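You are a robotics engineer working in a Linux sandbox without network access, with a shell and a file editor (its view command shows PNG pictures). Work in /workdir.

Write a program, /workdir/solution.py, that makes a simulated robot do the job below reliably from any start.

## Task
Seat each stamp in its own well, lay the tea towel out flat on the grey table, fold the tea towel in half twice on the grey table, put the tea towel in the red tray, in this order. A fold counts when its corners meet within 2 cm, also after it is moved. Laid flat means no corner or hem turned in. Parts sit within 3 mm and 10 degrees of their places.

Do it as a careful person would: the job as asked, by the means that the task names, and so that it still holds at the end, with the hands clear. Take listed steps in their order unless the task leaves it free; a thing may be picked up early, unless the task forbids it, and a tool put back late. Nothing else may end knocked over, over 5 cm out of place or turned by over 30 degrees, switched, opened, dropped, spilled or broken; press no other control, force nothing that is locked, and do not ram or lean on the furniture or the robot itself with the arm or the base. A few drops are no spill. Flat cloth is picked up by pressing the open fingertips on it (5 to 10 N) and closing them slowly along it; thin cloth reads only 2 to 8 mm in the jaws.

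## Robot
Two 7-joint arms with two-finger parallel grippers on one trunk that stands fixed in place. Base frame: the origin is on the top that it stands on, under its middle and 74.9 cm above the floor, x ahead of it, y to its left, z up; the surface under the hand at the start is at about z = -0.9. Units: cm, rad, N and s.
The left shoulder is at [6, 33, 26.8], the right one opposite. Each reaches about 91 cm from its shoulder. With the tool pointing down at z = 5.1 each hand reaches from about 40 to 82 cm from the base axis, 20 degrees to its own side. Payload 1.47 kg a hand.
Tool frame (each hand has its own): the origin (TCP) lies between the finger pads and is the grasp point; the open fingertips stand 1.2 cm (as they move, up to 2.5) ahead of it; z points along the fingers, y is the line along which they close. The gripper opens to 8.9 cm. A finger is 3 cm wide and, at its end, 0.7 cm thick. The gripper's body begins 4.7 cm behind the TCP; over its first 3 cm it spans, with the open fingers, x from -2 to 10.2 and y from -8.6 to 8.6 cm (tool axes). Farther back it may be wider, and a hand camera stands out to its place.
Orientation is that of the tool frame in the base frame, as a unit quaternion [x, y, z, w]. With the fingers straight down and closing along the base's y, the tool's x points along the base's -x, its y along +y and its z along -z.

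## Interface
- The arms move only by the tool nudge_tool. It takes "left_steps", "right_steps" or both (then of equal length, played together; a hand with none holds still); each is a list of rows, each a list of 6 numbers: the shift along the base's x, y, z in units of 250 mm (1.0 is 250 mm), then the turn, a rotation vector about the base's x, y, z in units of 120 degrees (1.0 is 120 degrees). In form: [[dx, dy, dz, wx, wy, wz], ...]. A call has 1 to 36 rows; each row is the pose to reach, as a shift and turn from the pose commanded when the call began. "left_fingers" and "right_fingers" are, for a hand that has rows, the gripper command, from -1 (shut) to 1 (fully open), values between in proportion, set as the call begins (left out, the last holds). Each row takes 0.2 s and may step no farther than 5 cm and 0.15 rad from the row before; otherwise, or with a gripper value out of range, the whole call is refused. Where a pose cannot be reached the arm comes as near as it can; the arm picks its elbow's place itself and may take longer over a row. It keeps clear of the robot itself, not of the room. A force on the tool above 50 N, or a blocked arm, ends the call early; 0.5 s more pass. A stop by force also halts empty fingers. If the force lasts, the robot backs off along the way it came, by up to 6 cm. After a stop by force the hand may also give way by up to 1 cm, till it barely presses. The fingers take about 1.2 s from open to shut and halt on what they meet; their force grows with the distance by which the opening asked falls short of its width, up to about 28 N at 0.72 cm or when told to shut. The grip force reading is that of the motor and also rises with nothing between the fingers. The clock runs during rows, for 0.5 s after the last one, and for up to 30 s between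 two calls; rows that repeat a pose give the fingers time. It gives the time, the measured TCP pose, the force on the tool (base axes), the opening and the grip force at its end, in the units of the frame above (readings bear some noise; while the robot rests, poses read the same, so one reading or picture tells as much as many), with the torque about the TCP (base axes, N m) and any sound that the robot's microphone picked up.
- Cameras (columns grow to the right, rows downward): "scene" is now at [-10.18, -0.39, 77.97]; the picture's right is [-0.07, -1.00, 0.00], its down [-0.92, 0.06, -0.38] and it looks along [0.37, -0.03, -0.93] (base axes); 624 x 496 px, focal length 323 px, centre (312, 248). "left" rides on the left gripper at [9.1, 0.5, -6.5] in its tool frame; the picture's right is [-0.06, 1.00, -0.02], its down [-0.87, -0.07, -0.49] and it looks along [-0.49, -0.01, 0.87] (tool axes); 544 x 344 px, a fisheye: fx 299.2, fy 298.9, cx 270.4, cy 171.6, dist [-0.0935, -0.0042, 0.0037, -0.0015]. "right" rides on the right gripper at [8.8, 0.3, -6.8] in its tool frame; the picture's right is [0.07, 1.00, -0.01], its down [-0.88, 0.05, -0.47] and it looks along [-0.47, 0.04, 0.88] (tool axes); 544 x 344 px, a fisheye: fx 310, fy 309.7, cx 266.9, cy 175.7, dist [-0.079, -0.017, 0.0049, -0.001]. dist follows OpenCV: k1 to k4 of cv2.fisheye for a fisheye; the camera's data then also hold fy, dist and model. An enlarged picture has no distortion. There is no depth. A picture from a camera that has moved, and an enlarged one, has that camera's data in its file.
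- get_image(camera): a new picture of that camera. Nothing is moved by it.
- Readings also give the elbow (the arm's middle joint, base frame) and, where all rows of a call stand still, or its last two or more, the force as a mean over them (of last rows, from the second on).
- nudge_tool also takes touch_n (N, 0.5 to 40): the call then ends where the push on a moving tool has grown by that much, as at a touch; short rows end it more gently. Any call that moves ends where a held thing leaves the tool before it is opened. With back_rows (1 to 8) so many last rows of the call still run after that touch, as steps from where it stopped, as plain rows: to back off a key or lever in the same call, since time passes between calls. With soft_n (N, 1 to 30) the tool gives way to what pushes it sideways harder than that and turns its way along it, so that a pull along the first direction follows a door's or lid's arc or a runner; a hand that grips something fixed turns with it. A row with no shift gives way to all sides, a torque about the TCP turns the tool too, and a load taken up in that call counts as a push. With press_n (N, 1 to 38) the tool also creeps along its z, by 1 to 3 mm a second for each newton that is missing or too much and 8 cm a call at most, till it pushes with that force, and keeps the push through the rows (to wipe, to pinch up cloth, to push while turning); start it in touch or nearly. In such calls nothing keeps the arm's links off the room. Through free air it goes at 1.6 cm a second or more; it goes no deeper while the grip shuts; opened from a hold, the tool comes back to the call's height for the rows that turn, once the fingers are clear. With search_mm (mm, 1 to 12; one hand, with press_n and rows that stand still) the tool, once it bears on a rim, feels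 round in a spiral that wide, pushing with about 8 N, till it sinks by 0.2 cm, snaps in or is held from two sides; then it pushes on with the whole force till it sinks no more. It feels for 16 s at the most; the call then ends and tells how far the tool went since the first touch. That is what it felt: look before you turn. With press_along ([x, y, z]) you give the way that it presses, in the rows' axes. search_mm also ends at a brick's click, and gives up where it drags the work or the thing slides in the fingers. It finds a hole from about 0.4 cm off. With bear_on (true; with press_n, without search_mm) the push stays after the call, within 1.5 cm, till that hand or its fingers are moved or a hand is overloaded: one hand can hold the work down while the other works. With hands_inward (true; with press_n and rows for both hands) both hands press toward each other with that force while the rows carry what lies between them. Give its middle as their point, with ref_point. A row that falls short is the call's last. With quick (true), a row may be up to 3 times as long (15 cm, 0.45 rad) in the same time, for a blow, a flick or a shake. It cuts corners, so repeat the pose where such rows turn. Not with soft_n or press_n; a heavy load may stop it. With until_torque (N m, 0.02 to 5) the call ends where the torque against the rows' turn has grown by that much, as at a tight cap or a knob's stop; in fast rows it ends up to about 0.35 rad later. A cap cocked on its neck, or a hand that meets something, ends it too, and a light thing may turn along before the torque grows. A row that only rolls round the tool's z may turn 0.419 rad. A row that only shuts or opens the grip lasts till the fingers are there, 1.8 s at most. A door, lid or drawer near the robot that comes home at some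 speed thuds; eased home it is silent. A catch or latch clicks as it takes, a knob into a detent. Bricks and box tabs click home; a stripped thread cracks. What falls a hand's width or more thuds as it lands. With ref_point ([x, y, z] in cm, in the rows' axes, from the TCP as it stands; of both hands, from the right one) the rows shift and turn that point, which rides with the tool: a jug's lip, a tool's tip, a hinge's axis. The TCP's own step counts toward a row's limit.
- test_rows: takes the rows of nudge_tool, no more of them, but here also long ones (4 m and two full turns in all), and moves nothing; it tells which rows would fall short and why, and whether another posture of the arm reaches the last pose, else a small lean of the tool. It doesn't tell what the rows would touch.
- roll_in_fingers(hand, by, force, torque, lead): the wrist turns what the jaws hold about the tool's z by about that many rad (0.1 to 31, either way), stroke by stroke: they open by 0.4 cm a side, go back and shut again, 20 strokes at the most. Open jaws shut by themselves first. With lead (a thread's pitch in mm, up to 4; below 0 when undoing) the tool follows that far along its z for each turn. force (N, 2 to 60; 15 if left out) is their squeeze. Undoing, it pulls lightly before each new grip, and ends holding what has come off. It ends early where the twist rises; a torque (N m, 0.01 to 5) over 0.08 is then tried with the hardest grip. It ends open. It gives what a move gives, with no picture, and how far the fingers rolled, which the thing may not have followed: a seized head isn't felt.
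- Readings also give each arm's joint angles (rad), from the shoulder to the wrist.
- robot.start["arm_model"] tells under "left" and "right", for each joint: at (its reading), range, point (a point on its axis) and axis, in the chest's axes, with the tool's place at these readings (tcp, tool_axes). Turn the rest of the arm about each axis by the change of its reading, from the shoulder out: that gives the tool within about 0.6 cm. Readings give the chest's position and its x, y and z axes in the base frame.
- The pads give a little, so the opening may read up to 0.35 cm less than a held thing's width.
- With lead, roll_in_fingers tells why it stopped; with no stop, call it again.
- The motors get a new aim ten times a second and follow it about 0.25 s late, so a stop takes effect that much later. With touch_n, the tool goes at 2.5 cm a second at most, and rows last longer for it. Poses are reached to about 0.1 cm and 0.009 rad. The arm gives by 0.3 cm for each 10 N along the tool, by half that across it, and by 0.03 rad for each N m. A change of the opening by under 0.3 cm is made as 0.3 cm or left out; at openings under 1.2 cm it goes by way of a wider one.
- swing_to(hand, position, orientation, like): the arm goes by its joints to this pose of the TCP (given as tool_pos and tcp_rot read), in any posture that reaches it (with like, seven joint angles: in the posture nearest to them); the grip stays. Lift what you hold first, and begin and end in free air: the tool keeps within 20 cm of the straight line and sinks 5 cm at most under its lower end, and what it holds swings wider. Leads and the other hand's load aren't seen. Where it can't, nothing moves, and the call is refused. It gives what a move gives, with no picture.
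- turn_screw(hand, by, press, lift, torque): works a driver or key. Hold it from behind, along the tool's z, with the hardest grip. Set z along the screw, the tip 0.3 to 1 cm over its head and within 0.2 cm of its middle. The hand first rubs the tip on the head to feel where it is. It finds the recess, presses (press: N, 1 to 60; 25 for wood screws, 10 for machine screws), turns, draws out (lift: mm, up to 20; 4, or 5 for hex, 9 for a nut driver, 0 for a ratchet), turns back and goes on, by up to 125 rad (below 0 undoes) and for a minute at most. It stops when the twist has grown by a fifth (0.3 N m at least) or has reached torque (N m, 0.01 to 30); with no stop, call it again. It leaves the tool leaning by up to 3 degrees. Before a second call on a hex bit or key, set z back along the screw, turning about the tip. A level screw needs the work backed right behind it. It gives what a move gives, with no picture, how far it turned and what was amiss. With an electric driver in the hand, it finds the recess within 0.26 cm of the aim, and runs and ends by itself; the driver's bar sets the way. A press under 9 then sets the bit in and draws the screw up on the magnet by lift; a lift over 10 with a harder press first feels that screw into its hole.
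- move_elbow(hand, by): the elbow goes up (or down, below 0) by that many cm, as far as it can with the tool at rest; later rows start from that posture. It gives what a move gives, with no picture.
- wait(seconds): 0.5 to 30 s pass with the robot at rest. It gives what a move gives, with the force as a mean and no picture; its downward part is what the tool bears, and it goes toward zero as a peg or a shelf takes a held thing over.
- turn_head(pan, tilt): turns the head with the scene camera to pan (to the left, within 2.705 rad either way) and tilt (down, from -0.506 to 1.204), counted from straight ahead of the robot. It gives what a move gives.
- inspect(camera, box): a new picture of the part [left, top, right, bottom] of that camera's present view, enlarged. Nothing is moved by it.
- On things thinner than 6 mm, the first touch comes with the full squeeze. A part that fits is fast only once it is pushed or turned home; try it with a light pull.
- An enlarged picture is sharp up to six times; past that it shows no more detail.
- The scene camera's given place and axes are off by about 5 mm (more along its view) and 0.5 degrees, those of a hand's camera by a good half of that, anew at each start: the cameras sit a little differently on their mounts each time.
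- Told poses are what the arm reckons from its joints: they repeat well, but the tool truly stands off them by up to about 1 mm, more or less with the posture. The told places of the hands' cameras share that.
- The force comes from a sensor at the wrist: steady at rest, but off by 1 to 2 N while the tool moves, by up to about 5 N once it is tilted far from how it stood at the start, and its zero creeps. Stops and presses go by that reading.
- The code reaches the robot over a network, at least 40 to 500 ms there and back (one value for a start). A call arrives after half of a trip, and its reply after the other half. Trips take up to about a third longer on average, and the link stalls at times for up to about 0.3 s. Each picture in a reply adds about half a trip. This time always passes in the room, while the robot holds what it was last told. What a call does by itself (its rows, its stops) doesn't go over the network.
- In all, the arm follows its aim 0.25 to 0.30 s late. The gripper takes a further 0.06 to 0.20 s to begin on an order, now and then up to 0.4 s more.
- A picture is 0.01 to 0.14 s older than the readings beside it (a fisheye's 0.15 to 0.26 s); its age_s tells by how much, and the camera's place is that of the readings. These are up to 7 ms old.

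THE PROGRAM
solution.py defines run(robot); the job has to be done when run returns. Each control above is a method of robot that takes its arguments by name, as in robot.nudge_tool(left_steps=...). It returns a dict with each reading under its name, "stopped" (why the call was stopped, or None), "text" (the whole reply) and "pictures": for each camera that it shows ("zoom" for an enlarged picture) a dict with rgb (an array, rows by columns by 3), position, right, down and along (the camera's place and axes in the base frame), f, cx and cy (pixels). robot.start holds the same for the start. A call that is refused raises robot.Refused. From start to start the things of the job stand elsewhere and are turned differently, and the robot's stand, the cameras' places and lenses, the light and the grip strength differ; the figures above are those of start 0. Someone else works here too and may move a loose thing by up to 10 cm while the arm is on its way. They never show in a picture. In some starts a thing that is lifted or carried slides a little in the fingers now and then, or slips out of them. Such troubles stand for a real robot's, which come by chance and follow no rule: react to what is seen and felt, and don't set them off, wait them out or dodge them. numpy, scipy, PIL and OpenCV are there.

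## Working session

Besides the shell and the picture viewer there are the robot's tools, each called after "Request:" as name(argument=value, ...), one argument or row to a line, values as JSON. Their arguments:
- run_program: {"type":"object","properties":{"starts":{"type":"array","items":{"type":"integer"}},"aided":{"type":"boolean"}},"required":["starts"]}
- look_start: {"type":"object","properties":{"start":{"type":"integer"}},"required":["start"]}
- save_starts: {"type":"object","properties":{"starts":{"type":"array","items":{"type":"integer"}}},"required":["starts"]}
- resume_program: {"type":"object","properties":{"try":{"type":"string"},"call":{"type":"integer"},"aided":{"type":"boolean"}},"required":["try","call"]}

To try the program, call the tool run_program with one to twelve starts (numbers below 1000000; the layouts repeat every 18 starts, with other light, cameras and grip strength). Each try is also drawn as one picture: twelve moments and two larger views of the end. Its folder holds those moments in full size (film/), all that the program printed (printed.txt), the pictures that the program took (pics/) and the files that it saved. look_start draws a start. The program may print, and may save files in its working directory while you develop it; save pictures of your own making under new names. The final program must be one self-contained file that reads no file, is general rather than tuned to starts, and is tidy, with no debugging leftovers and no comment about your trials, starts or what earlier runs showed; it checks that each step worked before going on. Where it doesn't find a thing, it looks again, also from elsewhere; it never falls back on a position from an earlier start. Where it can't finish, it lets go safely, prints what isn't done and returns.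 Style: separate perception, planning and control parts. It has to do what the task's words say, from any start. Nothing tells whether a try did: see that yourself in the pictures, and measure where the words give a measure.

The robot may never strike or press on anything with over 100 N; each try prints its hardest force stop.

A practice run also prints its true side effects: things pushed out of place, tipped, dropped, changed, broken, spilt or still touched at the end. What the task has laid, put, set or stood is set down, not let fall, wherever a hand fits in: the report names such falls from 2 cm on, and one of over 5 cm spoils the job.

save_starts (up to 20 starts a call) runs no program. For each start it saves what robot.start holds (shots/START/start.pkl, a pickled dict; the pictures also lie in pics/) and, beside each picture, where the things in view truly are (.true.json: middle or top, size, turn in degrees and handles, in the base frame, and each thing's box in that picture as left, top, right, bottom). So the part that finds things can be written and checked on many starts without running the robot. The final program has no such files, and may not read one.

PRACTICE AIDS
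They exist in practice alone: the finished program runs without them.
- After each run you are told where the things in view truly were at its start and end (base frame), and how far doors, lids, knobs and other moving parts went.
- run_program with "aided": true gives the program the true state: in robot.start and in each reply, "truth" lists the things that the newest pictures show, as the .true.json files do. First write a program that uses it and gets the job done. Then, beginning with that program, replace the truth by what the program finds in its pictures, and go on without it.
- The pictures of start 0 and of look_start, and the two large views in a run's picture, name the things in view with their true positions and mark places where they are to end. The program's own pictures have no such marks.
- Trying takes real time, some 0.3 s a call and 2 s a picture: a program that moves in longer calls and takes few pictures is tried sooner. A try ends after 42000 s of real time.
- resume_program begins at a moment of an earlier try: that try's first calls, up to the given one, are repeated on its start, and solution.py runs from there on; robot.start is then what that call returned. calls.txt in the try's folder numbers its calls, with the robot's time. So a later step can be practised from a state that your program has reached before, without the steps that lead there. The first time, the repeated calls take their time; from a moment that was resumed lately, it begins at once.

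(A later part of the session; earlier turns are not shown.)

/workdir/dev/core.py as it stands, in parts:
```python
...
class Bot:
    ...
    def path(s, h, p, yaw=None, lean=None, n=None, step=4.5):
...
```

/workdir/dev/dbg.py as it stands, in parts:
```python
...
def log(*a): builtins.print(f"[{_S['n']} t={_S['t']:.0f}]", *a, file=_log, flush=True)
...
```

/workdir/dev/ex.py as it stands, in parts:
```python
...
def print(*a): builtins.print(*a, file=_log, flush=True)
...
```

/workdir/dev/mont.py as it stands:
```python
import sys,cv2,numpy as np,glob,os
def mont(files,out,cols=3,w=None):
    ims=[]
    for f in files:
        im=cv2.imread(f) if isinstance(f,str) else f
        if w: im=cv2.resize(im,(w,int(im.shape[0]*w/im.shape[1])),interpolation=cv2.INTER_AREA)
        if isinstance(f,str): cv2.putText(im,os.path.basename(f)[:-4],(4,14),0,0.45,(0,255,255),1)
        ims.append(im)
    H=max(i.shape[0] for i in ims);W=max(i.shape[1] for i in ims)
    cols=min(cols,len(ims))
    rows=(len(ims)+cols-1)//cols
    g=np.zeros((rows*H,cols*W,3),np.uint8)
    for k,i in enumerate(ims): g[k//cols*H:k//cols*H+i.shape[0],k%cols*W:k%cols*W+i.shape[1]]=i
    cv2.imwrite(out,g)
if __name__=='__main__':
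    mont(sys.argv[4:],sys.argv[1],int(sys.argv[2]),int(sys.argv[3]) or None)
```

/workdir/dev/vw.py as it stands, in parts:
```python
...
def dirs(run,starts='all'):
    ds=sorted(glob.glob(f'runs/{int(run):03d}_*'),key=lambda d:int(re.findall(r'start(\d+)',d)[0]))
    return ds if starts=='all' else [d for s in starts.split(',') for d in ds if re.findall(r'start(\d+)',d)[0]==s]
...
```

View /workdir/out/m.png

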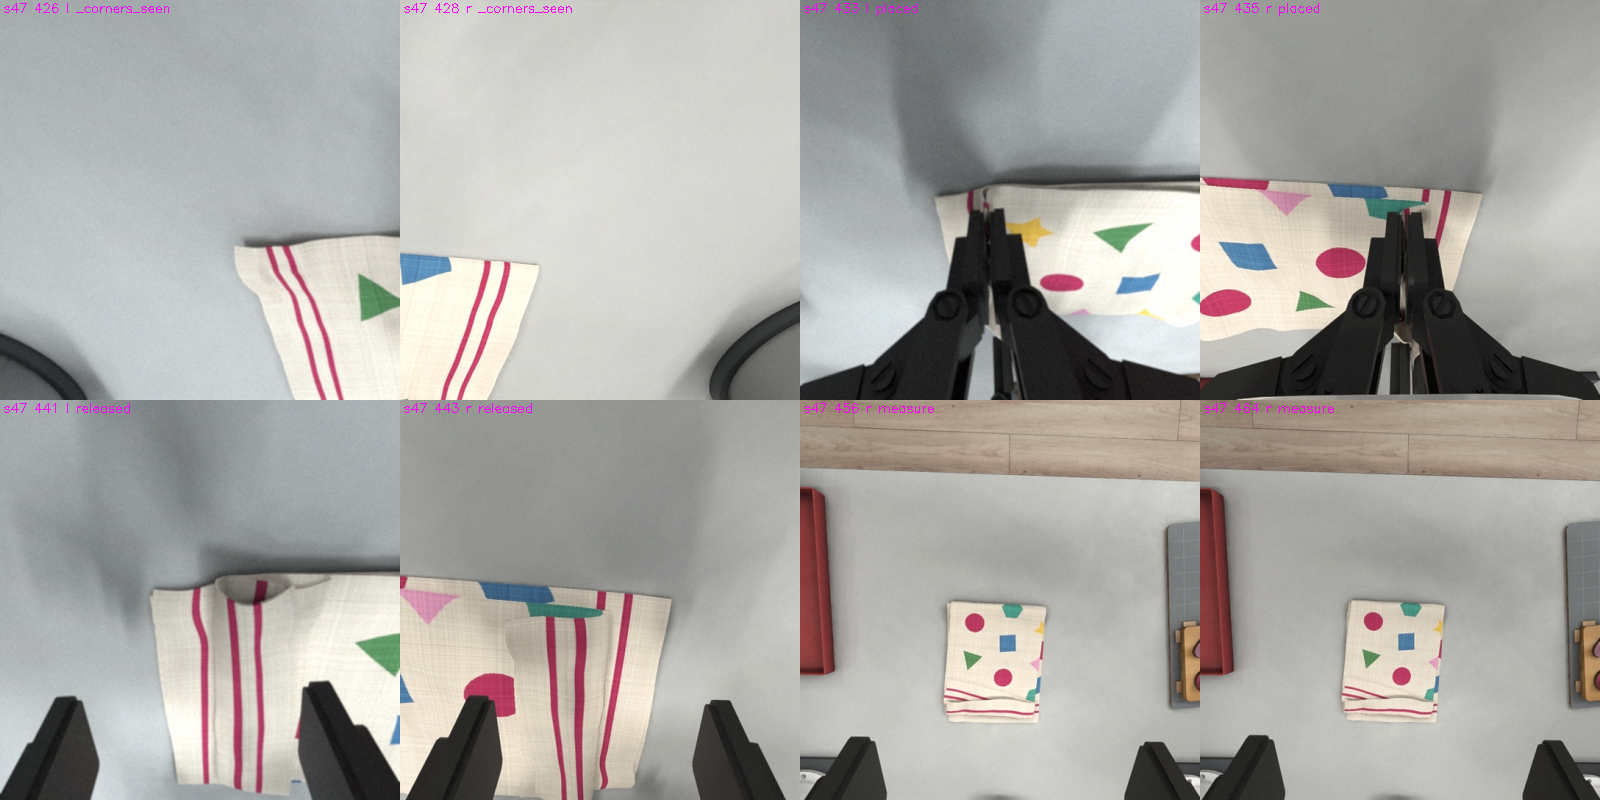

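```bash
cd /workdir; cat dev/rel.py
```

```text
"""rel.py RUN starts|all [stages e.g. 123] [first stage]: true corners relative to the fingertips (s, p) and to each other (b, l), table frame"""
import sys,re,glob,numpy as np
sys.path.insert(0,'dev')
from vw import dirs
def turned(v,a): c,s=np.cos(a),np.sin(a); return np.array([v[0]*c-v[1]*s,v[0]*s+v[1]*c,v[2]])
f=lambda v:'(%.1f %.1f %.1f)'%tuple(v)
stages=sys.argv[3] if len(sys.argv)>3 else '123'
for D in dirs(sys.argv[1],sys.argv[2]):
    st=int(sys.argv[4]) if len(sys.argv)>4 else 0;out='';s=re.findall(r'start(\d+)',D)[0]
    for l in open(D+'/log.txt'):
        tag=l.split('] ')[1].split()[0] if '] ' in l else ''
        if tag=='FLAT': st=0
        if tag in('SCOOP','FEET'):
            H=eval(l.split(tag)[1]); st+=tag=='SCOOP'
        if tag in('scooped','released','laid') and str(min(st,3)) in stages and ' C ' in l and st:
            C=np.array(eval(l.split(' C ')[1].split(' yaw')[0])); yaw=float(l.split(' yaw ')[1].split()[0])
            if tag=='scooped':
                dist=np.linalg.norm(C[:,None]-np.array([h[1] for h in H]),axis=-1)
                held=sorted([(i,dist[i].argmin()) for i in range(4) if dist[i].min()<9],key=lambda a:(a[1],-C[a[0],2])); rest=[i for i in range(4) if i not in dict(held)]
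                out+=f'\ns{s} #{st} '+' '.join(str(h[2]) for h in H)
            if tag=='scooped': out+=f' {tag[0]} '+''.join(f(turned(C[i]-H[h][1],-yaw)) for i,h in held)
            elif st==1: out+=f' {tag[0]} '+''.join(f(turned(C[i]-C[min(rest,key=lambda j:np.linalg.norm(C[j]-C[i]))],-yaw)) for i,h in held)
            else: out+=f' {tag[0]} '+''.join(f(turned(C[i]-C[C[:,2].argmin()],-yaw)) for i in np.argsort(-C[:,2])[:3])+' all %.1f'%np.linalg.norm(C-C[:,None],axis=-1).max()
    print(out.strip())
```

```bash
cd /workdir; ls runs | cut -c1-3 | uniq -c | tr '\n' ' '; for r in 35 36 37 38; do echo RUN $r; python3 dev/rel.py $r all 12 | cut -c1-210 | grep -v '^$'; done
```

```text
      1 002       1 003       1 005       4 006      12 007       6 008       8 009       8 010       8 011       1 012       1 013       1 014       1 015       1 016       1 017       1 018       4 019       6 020       7 021       8 022      12 023      10 024      10 025       1 026       1 027       1 028       1 029       1 030      12 031       1 032       1 033       1 034       1 035       1 036      12 037      12 038      12 039      12 040 RUN 35
RUN 36
s2 #1 0.2 0.2 s (0.7 1.0 1.5)(0.6 -0.9 1.5) l (-0.2 -0.2 1.4)(-0.7 0.2 0.4)
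s2 #2 0.28 0.25 s (0.9 1.5 2.1)(0.6 1.2 1.3) l (-0.2 1.2 0.9)(0.1 0.7 0.1)(0.0 0.0 0.0) all 1.7
RUN 37
s0 #1 0.2 0.2 s (0.7 1.2 1.4)(0.8 -0.5 1.7) r (0.2 0.0 0.2)(-0.1 0.6 0.0) l (0.3 0.0 0.2)(-0.1 0.5 0.0)
s0 #2 0.29 0.23 s (0.6 0.8 1.5)(0.6 1.5 1.1) r (-1.5 -0.5 0.2)(0.6 0.3 0.1)(0.0 0.0 0.0) all 2.8 l (-1.4 -0.5 0.2)(0.7 0.3 0.1)(0.0 0.0 0.0) all 2.8
s1 #1 0.2 0.29 s (0.7 0.8 1.6)(0.8 -0.9 1.7) r (-0.5 -0.4 0.1)(-0.1 0.5 0.6) l (-0.4 -0.4 0.1)(-0.2 0.5 0.3)
s1 #2 0.29 0.32 s (0.8 1.5 1.7)(0.9 1.1 1.6) r (-0.7 1.8 0.2)(0.5 0.4 0.1)(0.0 0.0 0.0) all 2.3 l (-0.6 2.0 0.2)(0.5 0.5 0.1)(0.0 0.0 0.0) all 2.4
s3 #1 0.21 0.21 s (0.7 0.5 1.5)(0.8 -0.8 1.6) r (0.7 -0.9 2.2)(0.2 -0.3 1.9) l (0.8 -0.8 2.0)(-0.1 -0.3 1.4)
s3 #2 0.27 0.23 s (0.8 1.7 1.5)(0.6 1.2 1.4) r (0.0 0.5 1.1)(0.3 -1.9 0.2)(0.5 -2.0 0.1) all 2.7 l (-0.1 0.6 0.7)(0.3 -1.8 0.2)(0.5 -1.9 0.1) all 2.6
s5 #1 0.2 0.2 s (0.7 0.9 1.4)(0.9 -0.9 1.7) r (-0.4 0.1 0.3)(-0.8 0.3 0.2) l (-0.4 0.0 0.4)(-0.7 0.3 0.2)
s5 #2 0.29 0.29 s (0.8 1.3 1.6)(0.7 1.1 1.3) r (0.6 -0.4 0.4)(1.9 -1.3 0.1)(0.0 0.0 0.0) all 2.4 l (0.6 -0.4 0.3)(1.9 -1.3 0.1)(0.0 0.0 0.0) all 2.5
s9 #1 0.21 0.21 s (0.7 1.4 1.4)(0.8 -0.9 1.7) r (-0.1 0.3 1.6)(-1.0 0.1 0.1) l (-0.2 0.4 1.4)(-1.0 0.1 0.1)
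s10 #1 0.2 0.2 s (0.7 1.5 1.6)(0.8 -1.1 1.7) r (-0.0 0.7 0.8)(-0.9 -0.0 0.4) l (-0.0 0.7 0.7)(-0.7 -0.0 0.3)
s10 #2 0.28 0.28 s (0.8 1.4 2.3)(0.6 1.2 1.4) r (1.4 0.3 0.9)(1.5 -1.7 0.1)(0.0 0.0 0.0) all 2.8 l (1.2 0.5 0.6)(1.5 -1.7 0.1)(0.0 0.0 0.0) all 2.8
s12 #1 0.21 0.21 s (0.8 0.7 1.5)(0.7 -1.0 1.6) r (-0.0 -0.6 0.5)(0.6 0.4 2.3) l (0.1 -0.6 0.4)(0.3 0.2 1.5)
s12 #2 0.27 0.24 s (0.9 1.8 1.7)(0.8 1.7 1.6) r (0.2 -0.3 0.2)(-1.0 2.0 0.1)(0.0 0.0 0.0) all 2.6 l (0.2 -0.3 0.2)(-1.1 2.0 0.1)(0.0 0.0 0.0) all 2.6
s14 #1 0.27 0.2 s (0.8 1.0 1.6)(0.8 -0.7 1.6) r (-0.4 0.0 0.1)(-1.5 0.2 1.0) l (-0.4 0.0 0.1)(-1.6 0.3 0.8)
s14 #2 0.32 0.27 s (0.8 1.3 1.7)(0.8 1.1 1.4) r (-1.3 1.3 0.2)(-0.4 -1.8 0.1)(0.0 0.0 0.0) all 3.5 l (-0.6 3.4 0.2)(0.0 0.0 0.0)(0.6 2.1 0.0) all 3.8
s15 #1 0.21 0.21 s (0.8 0.9 1.6)(0.8 -0.5 1.5) r (-0.4 -0.3 0.2)(0.3 0.8 0.5) l (-0.4 -0.2 0.2)(-0.2 1.0 0.2)
s15 #2 0.28 0.23 s (0.9 1.4 2.0)(0.8 1.3 1.4) r (4.5 1.2 0.6)(0.9 0.1 0.2)(0.0 0.0 0.0) all 6.2 l (-1.1 1.7 0.2)(0.9 0.3 0.1)(0.0 0.0 0.0) all 2.9
s17 #1 0.2 0.2 s (0.7 1.2 1.4)(0.8 -0.8 1.6) r (0.4 0.2 0.1)(-0.3 0.8 0.0) l (0.5 0.1 0.2)(-0.2 0.7 0.0)
s17 #2 0.29 0.23 s (1.3 0.3 2.7)(0.9 0.8 1.7) r (-1.3 1.4 0.1)(0.0 0.0 0.0)(0.7 0.3 0.0) all 3.2 l (-1.3 1.4 0.1)(0.0 0.0 0.0)(0.8 0.4 0.0) all 3.2
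RUN 38
s18 #1 0.23 0.33 s (0.3 -0.5 0.3)(0.8 0.2 1.4) r (0.8 -1.2 1.2)(-0.3 0.9 1.6) l (0.7 -1.1 1.1)(-0.1 0.8 1.6)
s18 #2 0.26 0.23 s (0.6 1.2 1.4)(0.5 0.7 1.3) r (1.1 0.4 1.7)(0.2 0.1 1.6)(1.1 -0.2 0.8) all 2.0 l (0.4 0.1 1.3)(-0.4 -0.0 1.3)(0.8 -0.4 0.4) all 1.6
s20 #1 0.2 0.2 s (0.7 1.1 1.6)(0.7 -0.7 1.5) r (-0.2 -0.2 1.0)(-0.1 0.0 1.3) l (-0.2 -0.3 0.9)(-0.5 0.1 0.1)
s20 #2 0.27 0.27 s (0.5 1.2 1.5)(0.6 0.8 1.4) r (0.4 0.4 0.6)(0.2 0.5 0.1)(0.4 0.7 0.1) all 0.8 l (0.4 0.4 0.6)(0.2 0.5 0.1)(0.4 0.7 0.1) all 0.8
s22 #1 0.2 0.2 s (0.9 1.0 1.8)(0.7 -0.7 1.6) r (0.3 -1.0 1.4)(0.7 -0.2 1.9) l (0.3 -1.1 1.3)(0.2 -0.2 1.2)
s22 #2 0.28 0.25 s (0.7 1.5 1.7)(0.6 1.3 1.7) r (-0.0 0.2 1.0)(0.0 0.0 0.5)(-0.3 -0.4 0.1) all 1.1 l (-0.2 0.3 0.8)(0.0 0.0 0.5)(-0.3 -0.4 0.1) all 1.0
s24 #1 0.2 0.2 s (0.9 0.3 1.8)(0.8 -0.7 1.7) r (0.1 -0.3 0.2)(-0.0 0.2 0.7) l (0.2 -0.3 0.2)(-0.2 0.2 0.4)
s24 #2 0.28 0.25 s (0.6 1.7 1.6)(0.6 2.0 1.3) r (0.3 1.1 0.4)(0.2 0.9 0.3)(0.2 0.2 0.1) all 1.2 l (0.2 1.1 0.4)(0.2 0.9 0.3)(0.2 0.1 0.1) all 1.2
s25 #1 0.2 0.2 s (0.7 1.2 1.6)(0.8 -0.5 1.8) r (6.0 -0.2 0.8)(4.8 0.4 1.8) l (5.8 -0.2 0.7)(4.5 1.0 0.4)
s25 #2 0.24 0.24 s (0.9 -4.0 1.8)(0.8 1.6 1.6) r (0.1 -5.5 0.5)(0.7 -5.1 0.4)(0.7 -0.1 0.2) all 5.5 l (0.1 -5.4 0.5)(0.7 -5.0 0.4)(0.7 0.1 0.2) all 5.5
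s27 #1 0.21 0.21 s (0.9 1.3 1.9)(0.9 -0.8 1.8) r (-0.1 1.3 0.6)(-1.2 1.4 2.6) l (0.0 1.3 0.6)(-1.7 0.9 1.7)
s27 #2 0.29 1.2 s (1.1 1.1 2.2)(0.4 1.4 0.8) r (2.0 1.3 1.5)(0.7 1.6 1.2)(0.4 1.0 1.0) all 2.8 l (1.9 1.4 1.3)(0.6 1.7 0.9)(0.4 1.1 0.8) all 2.7
s29 #1 0.29 0.29 s (0.8 0.3 1.6)(0.9 -0.6 2.0) r (4.4 -1.0 1.7)(5.1 0.3 1.7) l (4.3 -1.3 1.7)(5.2 -0.1 0.9)
s29 #2 0.21 0.23 s (0.8 1.0 1.7)(-0.9 -4.0 1.3) r (0.0 -5.2 0.4)(1.1 -0.3 0.2)(5.7 -12.1 0.2) all 13.4 l (-0.1 -5.3 0.4)(1.0 -0.4 0.2)(5.6 -12.2 0.2) all 13.4
s31 #1 1.15 0.19 s (1.1 1.0 0.9)(0.8 -0.9 1.6) r (0.6 -0.2 1.7)(-0.0 0.4 1.0) l (0.6 -0.3 1.5)(-0.1 0.4 0.8)
s31 #2 0.24 0.24 s (0.6 0.6 1.6)(0.6 0.9 1.5) r (0.0 -0.2 1.2)(0.0 -0.4 0.5)(0.5 0.0 0.1) all 1.2 l (-0.1 -0.2 0.9)(0.0 -0.3 0.3)(0.0 0.0 0.0) all 1.1
s34 #1 0.19 0.19 s (0.8 0.7 1.6)(0.9 -1.4 2.0) r (-0.3 0.2 0.7)(0.2 -0.0 1.9) l (-0.2 0.1 0.4)(0.0 0.0 1.6)
s34 #2 0.29 0.29 s (0.9 1.4 1.9)(0.7 1.6 1.3) r (-0.1 0.2 1.1)(-0.1 0.1 0.2)(-1.1 -0.2 0.1) all 1.5 l (-0.4 0.1 0.9)(-0.2 0.0 0.1)(-1.2 -0.2 0.1) all 1.2
s35 #1 0.2 0.2 s (0.9 0.6 1.6)(0.8 -0.9 1.8) r (-0.1 -0.2 0.3)(0.0 -0.2 0.2) l (0.0 -0.3 0.3)(0.1 -0.2 0.2)
s35 #2 0.33 0.25 s (0.7 1.3 1.5)(0.8 1.5 1.4) r (-0.4 0.3 0.9)(-0.4 0.3 0.4)(-0.1 -0.2 0.1) all 1.0 l (-0.5 0.4 0.9)(-0.4 0.3 0.4)(-0.1 -0.1 0.1) all 1.1
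```

```bash
cd /workdir; cat > dev/t38.py <<'E'
"""fold geometry: depth after each fold, feet distance from true near corner, slack"""
import sys,re,numpy as np
sys.path.insert(0,'dev')
from vw import dirs
for run in sys.argv[2:]:
  for D in dirs(run):
    st=0;s=re.findall(r'start(\d+)',D)[0];pend=None
    for l in open(D+'/log.txt'):
        tag=l.split('] ')[1].split()[0] if '] ' in l else ''
        if tag=='FLAT': st=0
        if tag=='SCOOP': S=eval(l.split(tag)[1]); st+=1; before=sides
        if tag=='FEET': F=eval(l.split(tag)[1])
        if tag in('placed','released') and ' C ' in l:
            C=np.array(eval(l.split(' C ')[1].split(' yaw')[0])); z=float(l.split(' z ')[1])
            if tag=='placed': P=C
            else: R=C; pend=st
        if tag=='SHEET':
            sides=np.array(l.split('sides [')[1].split(']')[0].split(),float); Q=np.array(eval(l.split('SHEET ')[1].split(' sides')[0]))
            if pend==int(sys.argv[1]):
                fold=[Q[0,0],Q[3,0]]
                slack=[(S[i][1][0]-fold[i])-(fold[i]-F[i][1][0]) for i in (0,1)]
                top=np.argsort(-P[:,2])[:2]; bot=np.argsort(P[:,2])[:2]
                print(run,s,'before',before[[0,2]].round(1),'after',sides[[0,2]].round(1),'slack',np.round(slack,1),'tip z',np.round([F[i][1][2]-z for i in (0,1)],1),'lip z',(P[top,2]-z).round(1),'rel',(R[top,0]-P[top,0]).round(1),(R[top,2]-z).round(1))
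            pend=None
E
python3 dev/t38.py 2 37 38 39; python3 dev/t38.py 1 38 39
```

```text
37 0 before [43.6 43.7] after [22.2 22. ] slack [1.  2.5] tip z [1.5 1.4] lip z [3.2 3. ] rel [-2.9 -2.5] [0.1 0.3]
37 1 before [43.4 43.6] after [22.2 22.2] slack [1.4 1.2] tip z [1.5 1.6] lip z [3.4 3.3] rel [-3.1 -3.1] [0.3 0.1]
37 3 before [42.8 42.9] after [21.1 22.1] slack [1.4 2.3] tip z [1.6 1.6] lip z [3.2 3.2] rel [-2.9 -2.8] [1.2 0.2]
37 5 before [43.3 44.2] after [21.6 22.6] slack [1.9 4.5] tip z [1.5 1.6] lip z [3.3 3.1] rel [-3.  -2.5] [0.1 0.5]
37 10 before [43.  43.4] after [22.1 22. ] slack [1.7 2.2] tip z [1.5 1.6] lip z [3.9 3. ] rel [-3.6 -2.3] [0.1 1. ]
37 12 before [43.6 43.7] after [22.  22.6] slack [1.4 1.4] tip z [1.6 1.5] lip z [3.5 3.3] rel [-2.9 -2.7] [0.2 0.1]
37 14 before [43.4 43.5] after [21.3 22. ] slack [1.4 5.3] tip z [1.6 1.5] lip z [3.4 3.1] rel [-3.2 -3. ] [0.1 0.3]
37 15 before [42.9 43.6] after [21.  22.8] slack [2.7 4.1] tip z [1.6 1.6] lip z [3.7 3.2] rel [-3.6  2.4] [0.1 0.7]
37 17 before [43.6 43.4] after [22.2 22.5] slack [1.8 3.9] tip z [1.6 1.6] lip z [4.5 3.5] rel [-4.3 -3.4] [0.1 0.2]
38 18 before [42.7 43.1] after [21.9 21. ] slack [1.5 3.8] tip z [1.6 1.5] lip z [3.2 3. ] rel [-2.7 -2.6] [1.8 0.8]
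38 20 before [43.4 44. ] after [21.6 21.9] slack [1.1 0.7] tip z [1.5 1.5] lip z [3. 3.] rel [-2.9 -2.9] [0.7 0.2]
38 22 before [43.8 43.4] after [21.3 21.9] slack [0.9 1.2] tip z [1.5 1.6] lip z [3.4 3.3] rel [-2.9 -2.8] [1.4 0.9]
38 24 before [43.  43.8] after [21.3 22. ] slack [0.6 1.1] tip z [1.5 1.5] lip z [3.2 3.1] rel [-3.2 -3.1] [0.4 0.5]
38 25 before [42.8 43.6] after [20.9 21.6] slack [1.2 0.7] tip z [1.5 1.6] lip z [3.5 3.4] rel [-3.2 -3.2] [0.6 0.3]
38 27 before [42.7 43.7] after [21.4 21.9] slack [1.3 0.9] tip z [1.4 1.6] lip z [3.9 2.4] rel [-3.7 -2.2] [1.1 1.6]
38 29 before [43.1 43.8] after [21.6 21.6] slack [1.4 0.8] tip z [1.5 1.5] lip z [3.4 1. ] rel [-3.3 -0.1] [0.3 0.5]
38 31 before [43.  43.4] after [21.5 21.8] slack [1.1 1.1] tip z [1.6 1.5] lip z [3.2 3.1] rel [-3.  -3.1] [0.8 1.5]
38 34 before [42.6 43.3] after [21.5 21.7] slack [1.6 0.5] tip z [1.5 1.4] lip z [3.7 3.1] rel [-3.4 -2.5] [0.3 1.3]
38 35 before [42.8 43.8] after [21.7 21.5] slack [0.5 2.2] tip z [1.6 1.6] lip z [3.3 3.3] rel [-3.  -2.9] [1.  0.5]
39 36 before [43.4 43.7] after [21.6 21.7] slack [0.5 1.6] tip z [1.5 1.5] lip z [3.2 3.2] rel [-3.  -3.1] [0.8 0.2]
39 37 before [42.8 43.3] after [22.  21.8] slack [2.1 3.7] tip z [1.6 1.5] lip z [4.1 3.4] rel [-4.3 -3.3] [0.1 0.9]
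39 41 before [43.3 43.9] after [22.3 21.3] slack [2.1 1.4] tip z [1.5 1.6] lip z [3.7 3.4] rel [-3.2 -3.1] [0.7 1.3]
39 41 before [43.4 43.9] after [21.5 21.7] slack [0.5 0.7] tip z [1.5 1.5] lip z [3.3 2.6] rel [-3.2 -2.2] [0.4 0.6]
39 43 before [43.1 43.7] after [21.6 21.6] slack [0.6 1. ] tip z [1.5 1.5] lip z [3.3 3.2] rel [-3.1 -3.1] [0.4 0.7]
39 45 before [42.3 43.8] after [22.4 21.4] slack [1.4 1.5] tip z [1.5 1.6] lip z [3.7 2.8] rel [-3.2 -1.8] [1.2 1.6]
39 46 before [43.1 43.6] after [21.7 21.6] slack [0.9 0.8] tip z [1.5 1.5] lip z [3.2 3. ] rel [-3.1 -3.1] [0.3 0.9]
39 47 before [43.1 43.6] after [20.4 19.8] slack [2.8 4.7] tip z [1.6 1.5] lip z [3.9 3.3] rel [3.  4.4] [0.9 0.8]
39 48 before [43.5 43.8] after [21.4 21.7] slack [6.9 1.1] tip z [1.6 1.5] lip z [3.5 3.5] rel [-3.7 -4.8] [0.7 0.3]
39 51 before [43.1 43.7] after [22.4 20.7] slack [-0.8  3.1] tip z [1.6 1.6] lip z [3.5 2.8] rel [-3.1 -2.1] [0.3 1.1]
38 18 before [31.  31.5] after [15.6 15.4] slack [-0.4  1.8] tip z [1.  1.1] lip z [2.6 1.4] rel [-2.8 -2.3] [1.6 1.2]
38 20 before [31.4 31.6] after [15.8 15.9] slack [1.2 0.7] tip z [1. 1.] lip z [2.9 2.8] rel [-2.6 -2.6] [1.1 1.5]
38 22 before [31.3 31.4] after [15.5 15.8] slack [ 0.2 -0.2] tip z [1. 1.] lip z [3.  2.8] rel [-2.7 -2.2] [1.5 2.1]
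38 24 before [31.1 31.3] after [15.8 15.6] slack [0.  0.6] tip z [1. 1.] lip z [3. 3.] rel [-2.9 -2.5] [0.3 0.9]
38 25 before [31.6 31.3] after [15.3 15.1] slack [0.9 0.9] tip z [1.1 1. ] lip z [3.1 2.9] rel [2.3 3.4] [1.9 1.1]
38 27 before [31.  30.9] after [15.5 15.7] slack [ 0.6 -0.4] tip z [1. 1.] lip z [3.2 3.1] rel [-3.  -2.2] [0.7 2.7]
38 29 before [31.  31.8] after [15.2 15.1] slack [ 0.7 -0. ] tip z [1. 1.] lip z [3.3 2.9] rel [2.7 0.9] [1.8 1.8]
38 31 before [31.4 31.2] after [15.7 15.6] slack [-0.7  0.6] tip z [1. 1.] lip z [2.9 2.4] rel [-2.6 -3. ] [1.4 1.8]
38 34 before [30.7 31.2] after [15.6 15.7] slack [ 0.5 -0.2] tip z [1.1 1. ] lip z [3.3 3. ] rel [-2.6 -2.8] [2.1 1.1]
38 35 before [31.5 31.4] after [15.7 15.6] slack [ 0.5 -0. ] tip z [1. 1.] lip z [3.  2.9] rel [-2.5 -2.7] [0.3 0.4]
39 36 before [31.4 31.3] after [15.7 15.7] slack [-0.3  1. ] tip z [1.  1.1] lip z [3.1 3. ] rel [-2.7 -2.7] [0.4 0.1]
39 37 before [30.2 30.9] after [15.2 15.7] slack [-0.3  1. ] tip z [1. 1.] lip z [2.9 1.6] rel [-2.8 -1.7] [1.  1.6]
39 41 before [31.6 32. ] after [15.  15.1] slack [ 2.9 -0. ] tip z [1.1 1. ] lip z [3.1 1.1] rel [2.8 0.4] [0.6 0.5]
39 41 before [31.9 31.7] after [15.8 16.2] slack [-0.1  0.3] tip z [1. 1.] lip z [3.1 2.9] rel [-3.  -2.7] [0.5 0.4]
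39 43 before [31.4 31.6] after [15.8 15.9] slack [0.7 0.2] tip z [1.  1.1] lip z [3.3 2.9] rel [-2.4 -2.8] [0.3 0.4]
39 45 before [31.6 29.9] after [15.9 15.5] slack [0.8 1.4] tip z [1.1 1. ] lip z [3.4 2.7] rel [-2.8 -2.7] [1.3 2.5]
39 46 before [31.3 30.9] after [15.6 15.7] slack [ 0.6 -0.5] tip z [1.1 1. ] lip z [3.8 2.9] rel [-2.9 -2.8] [0.4 0.7]
39 47 before [31.3 31.6] after [15.6 15.7] slack [-0.3  0.8] tip z [1.  1.1] lip z [3.7 3.3] rel [-3.1 -2.9] [0.1 0.1]
39 48 before [31.3 31.6] after [15.8 15.9] slack [0.1 0.3] tip z [1.  1.1] lip z [3.2 2.8] rel [-2.9 -2.6] [0.5 1.5]
39 51 before [31.5 31.4] after [15.9 16.1] slack [1.  1.7] tip z [1.  1.1] lip z [3.4 2.8] rel [-3.2 -2.8] [1.1 1.1]
```

```bash
cd /workdir; cat > dev/t39.py <<'E'
"""corner sightings against truth: truth-seen | truth-expected"""
import sys,re,numpy as np
sys.path.insert(0,'dev')
from vw import dirs
rows={}
for run in sys.argv[1:]:
  for D in dirs(run):
    st=0;s=re.findall(r'start(\d+)',D)[0]
    for l in open(D+'/log.txt'):
        tag=l.split('] ')[1].split()[0] if '] ' in l else ''
        if tag=='FLAT': st=1
        if tag=='FOLD1': st=2
        if tag=='FOLD2': st=3
        if tag=='SEEN':
            end=int(l.split('SEEN ')[1].split()[0]); L=eval(l.split('SEEN ')[1].split(' ',1)[1])
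            if len(L)==2:
              for h,(d,ts) in zip('lr',L):
                t=np.mean(ts,0) if ts else np.full(2,np.nan)
                rows.setdefault((st,end,h),[]).append(np.r_[int(s),t,t+d,d])
np.set_printoptions(precision=1,suppress=True,linewidth=200)
for k in sorted(rows):
    R=np.array(rows[k]); print(k,len(R))
    if k[1]==-1:
        if np.isfinite(R[:,1]).sum()>3:
            for n,i in (('t-seen x',1),('t-exp  x',3),('t-seen y',2),('t-exp  y',4)): print('  ',n,R[:,i])
        else: print('   s-exp x',R[:,5]); print('   s-exp y',R[:,6]); print('  ',R[:,0])
    elif np.isfinite(R[:,1]).sum()>3: print('   med',np.nanmedian(R[:,1:5],0),'sd',np.nanstd(R[:,1:5],0))
E
python3 dev/t39.py 38 39
```

```text
(1, -1, 'l') 20
   t-seen x [0.2 0.7 0.1 0.4 0.3 0.3 0.7 0.4 0.3 0.7 0.3 0.1 0.3 0.5 0.5 0.9 0.4 0.7 0.3 0.6]
   t-exp  x [-0.3  0.1  0.1 -0.1 -0.4 -0.2 -0.5 -0.7 -0.5 -0.1  0.2 -0.5 -0.3 -0.2 -0.3  0.  -0.1  0.2 -0.2 -0.1]
   t-seen y [-0.5 -0.2 -0.2 -0.9 -0.2 -1.   0.  -0.2 -1.  -0.5 -0.2 -0.3 -0.4 -0.2 -0.6 -1.  -0.5  0.  -0.7  0.2]
   t-exp  y [-0.6 -0.4  0.   0.   0.4 -0.4 -0.1  0.1 -0.7 -0.3 -0.4 -0.4  0.1  0.4  0.2 -0.4  0.1 -0.6 -0.2 -0.3]
(1, -1, 'r') 20
   t-seen x [ 0.2  0.2  0.1  0.   0.3  1.3 -0.1  0.1  0.   0.   0.3  0.1  0.3  0.7  0.   0.2  0.   0.   0.2  0.3]
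   t-exp  x [-0.1  0.1  0.1 -0.1 -0.6  0.4 -0.6 -0.7 -0.2 -0.3 -0.3 -0.6  0.2 -0.4 -0.2 -1.6 -0.5 -0.3 -0.2 -0.1]
   t-seen y [ 0.1  0.2  0.3  0.2  0.3 -0.1  0.3  0.1  0.   0.1  0.2  0.2  0.1  0.3  0.2  0.6  0.2  0.2  0.3  0.1]
   t-exp  y [ 0.6  0.1  0.8  0.5 -0.1 -0.3 -0.1  0.4  0.1  0.3  0.5  0.5  0.3 -0.1  0.2  1.2  0.3  0.1  0.7  0.8]
(1, 1, 'l') 20
   med [-0.1 -0.5 -0.3 -0.2] sd [0.2 0.2 0.3 0.3]
(1, 1, 'r') 20
   med [ 0.1  0.8 -0.5  0.1] sd [0.2 0.3 0.3 0.4]
(2, -1, 'l') 18
   t-seen x [ 0.4  0.6  1.2  0.3 -0.2 -0.5  1.   1.3  1.   0.6  0.6  0.   0.2  0.4  1.7  0.9  1.   0.7]
   t-exp  x [ 0.3  0.3  0.8  0.  -0.3  0.2  0.2 -0.2 -0.1  0.6 -0.2  0.7  0.9  0.5  0.   0.   0.4  0.4]
   t-seen y [-0.5 -0.7 -0.2 -2.4 -0.8 -0.4 -0.3  0.5 -0.2 -0.9 -0.4 -2.4 -0.2 -0.3 -0.2 -0.1 -0.7 -1.1]
   t-exp  y [-1.1 -1.1 -0.  -2.6 -1.6 -0.3 -0.7 -0.8 -0.8 -0.6 -0.8 -3.5  0.3 -0.2 -1.9 -0.5 -0.1 -1. ]
(2, -1, 'r') 18
   s-exp x [ 0.7 -0.1  0.1  0.3  0.5  0.8  0.1  0.2  0.8 -0.1  0.1  1.   0.4  0.8  0.4  0.3  0.8 -0.2]
   s-exp y [-0.6  0.1 -0.  -0.4 -0.4 -0.6 -0.4 -0.6 -0.6  0.1 -0.5 -0.8  1.2  0.2 -0.4 -0.2  0.2  0.5]
   [18. 20. 22. 25. 27. 29. 31. 34. 35. 36. 37. 41. 41. 43. 45. 46. 47. 51.]
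(2, 1, 'l') 20
   med [-0.2 -0.2 -0.2 -0. ] sd [0.2 0.5 0.2 0.4]
(2, 1, 'r') 20
(3, 1, 'l') 19
(3, 1, 'r') 19
   med [-0.5  0.8 -0.5  0.4] sd [0.4 0.1 0.4 0.3]
```

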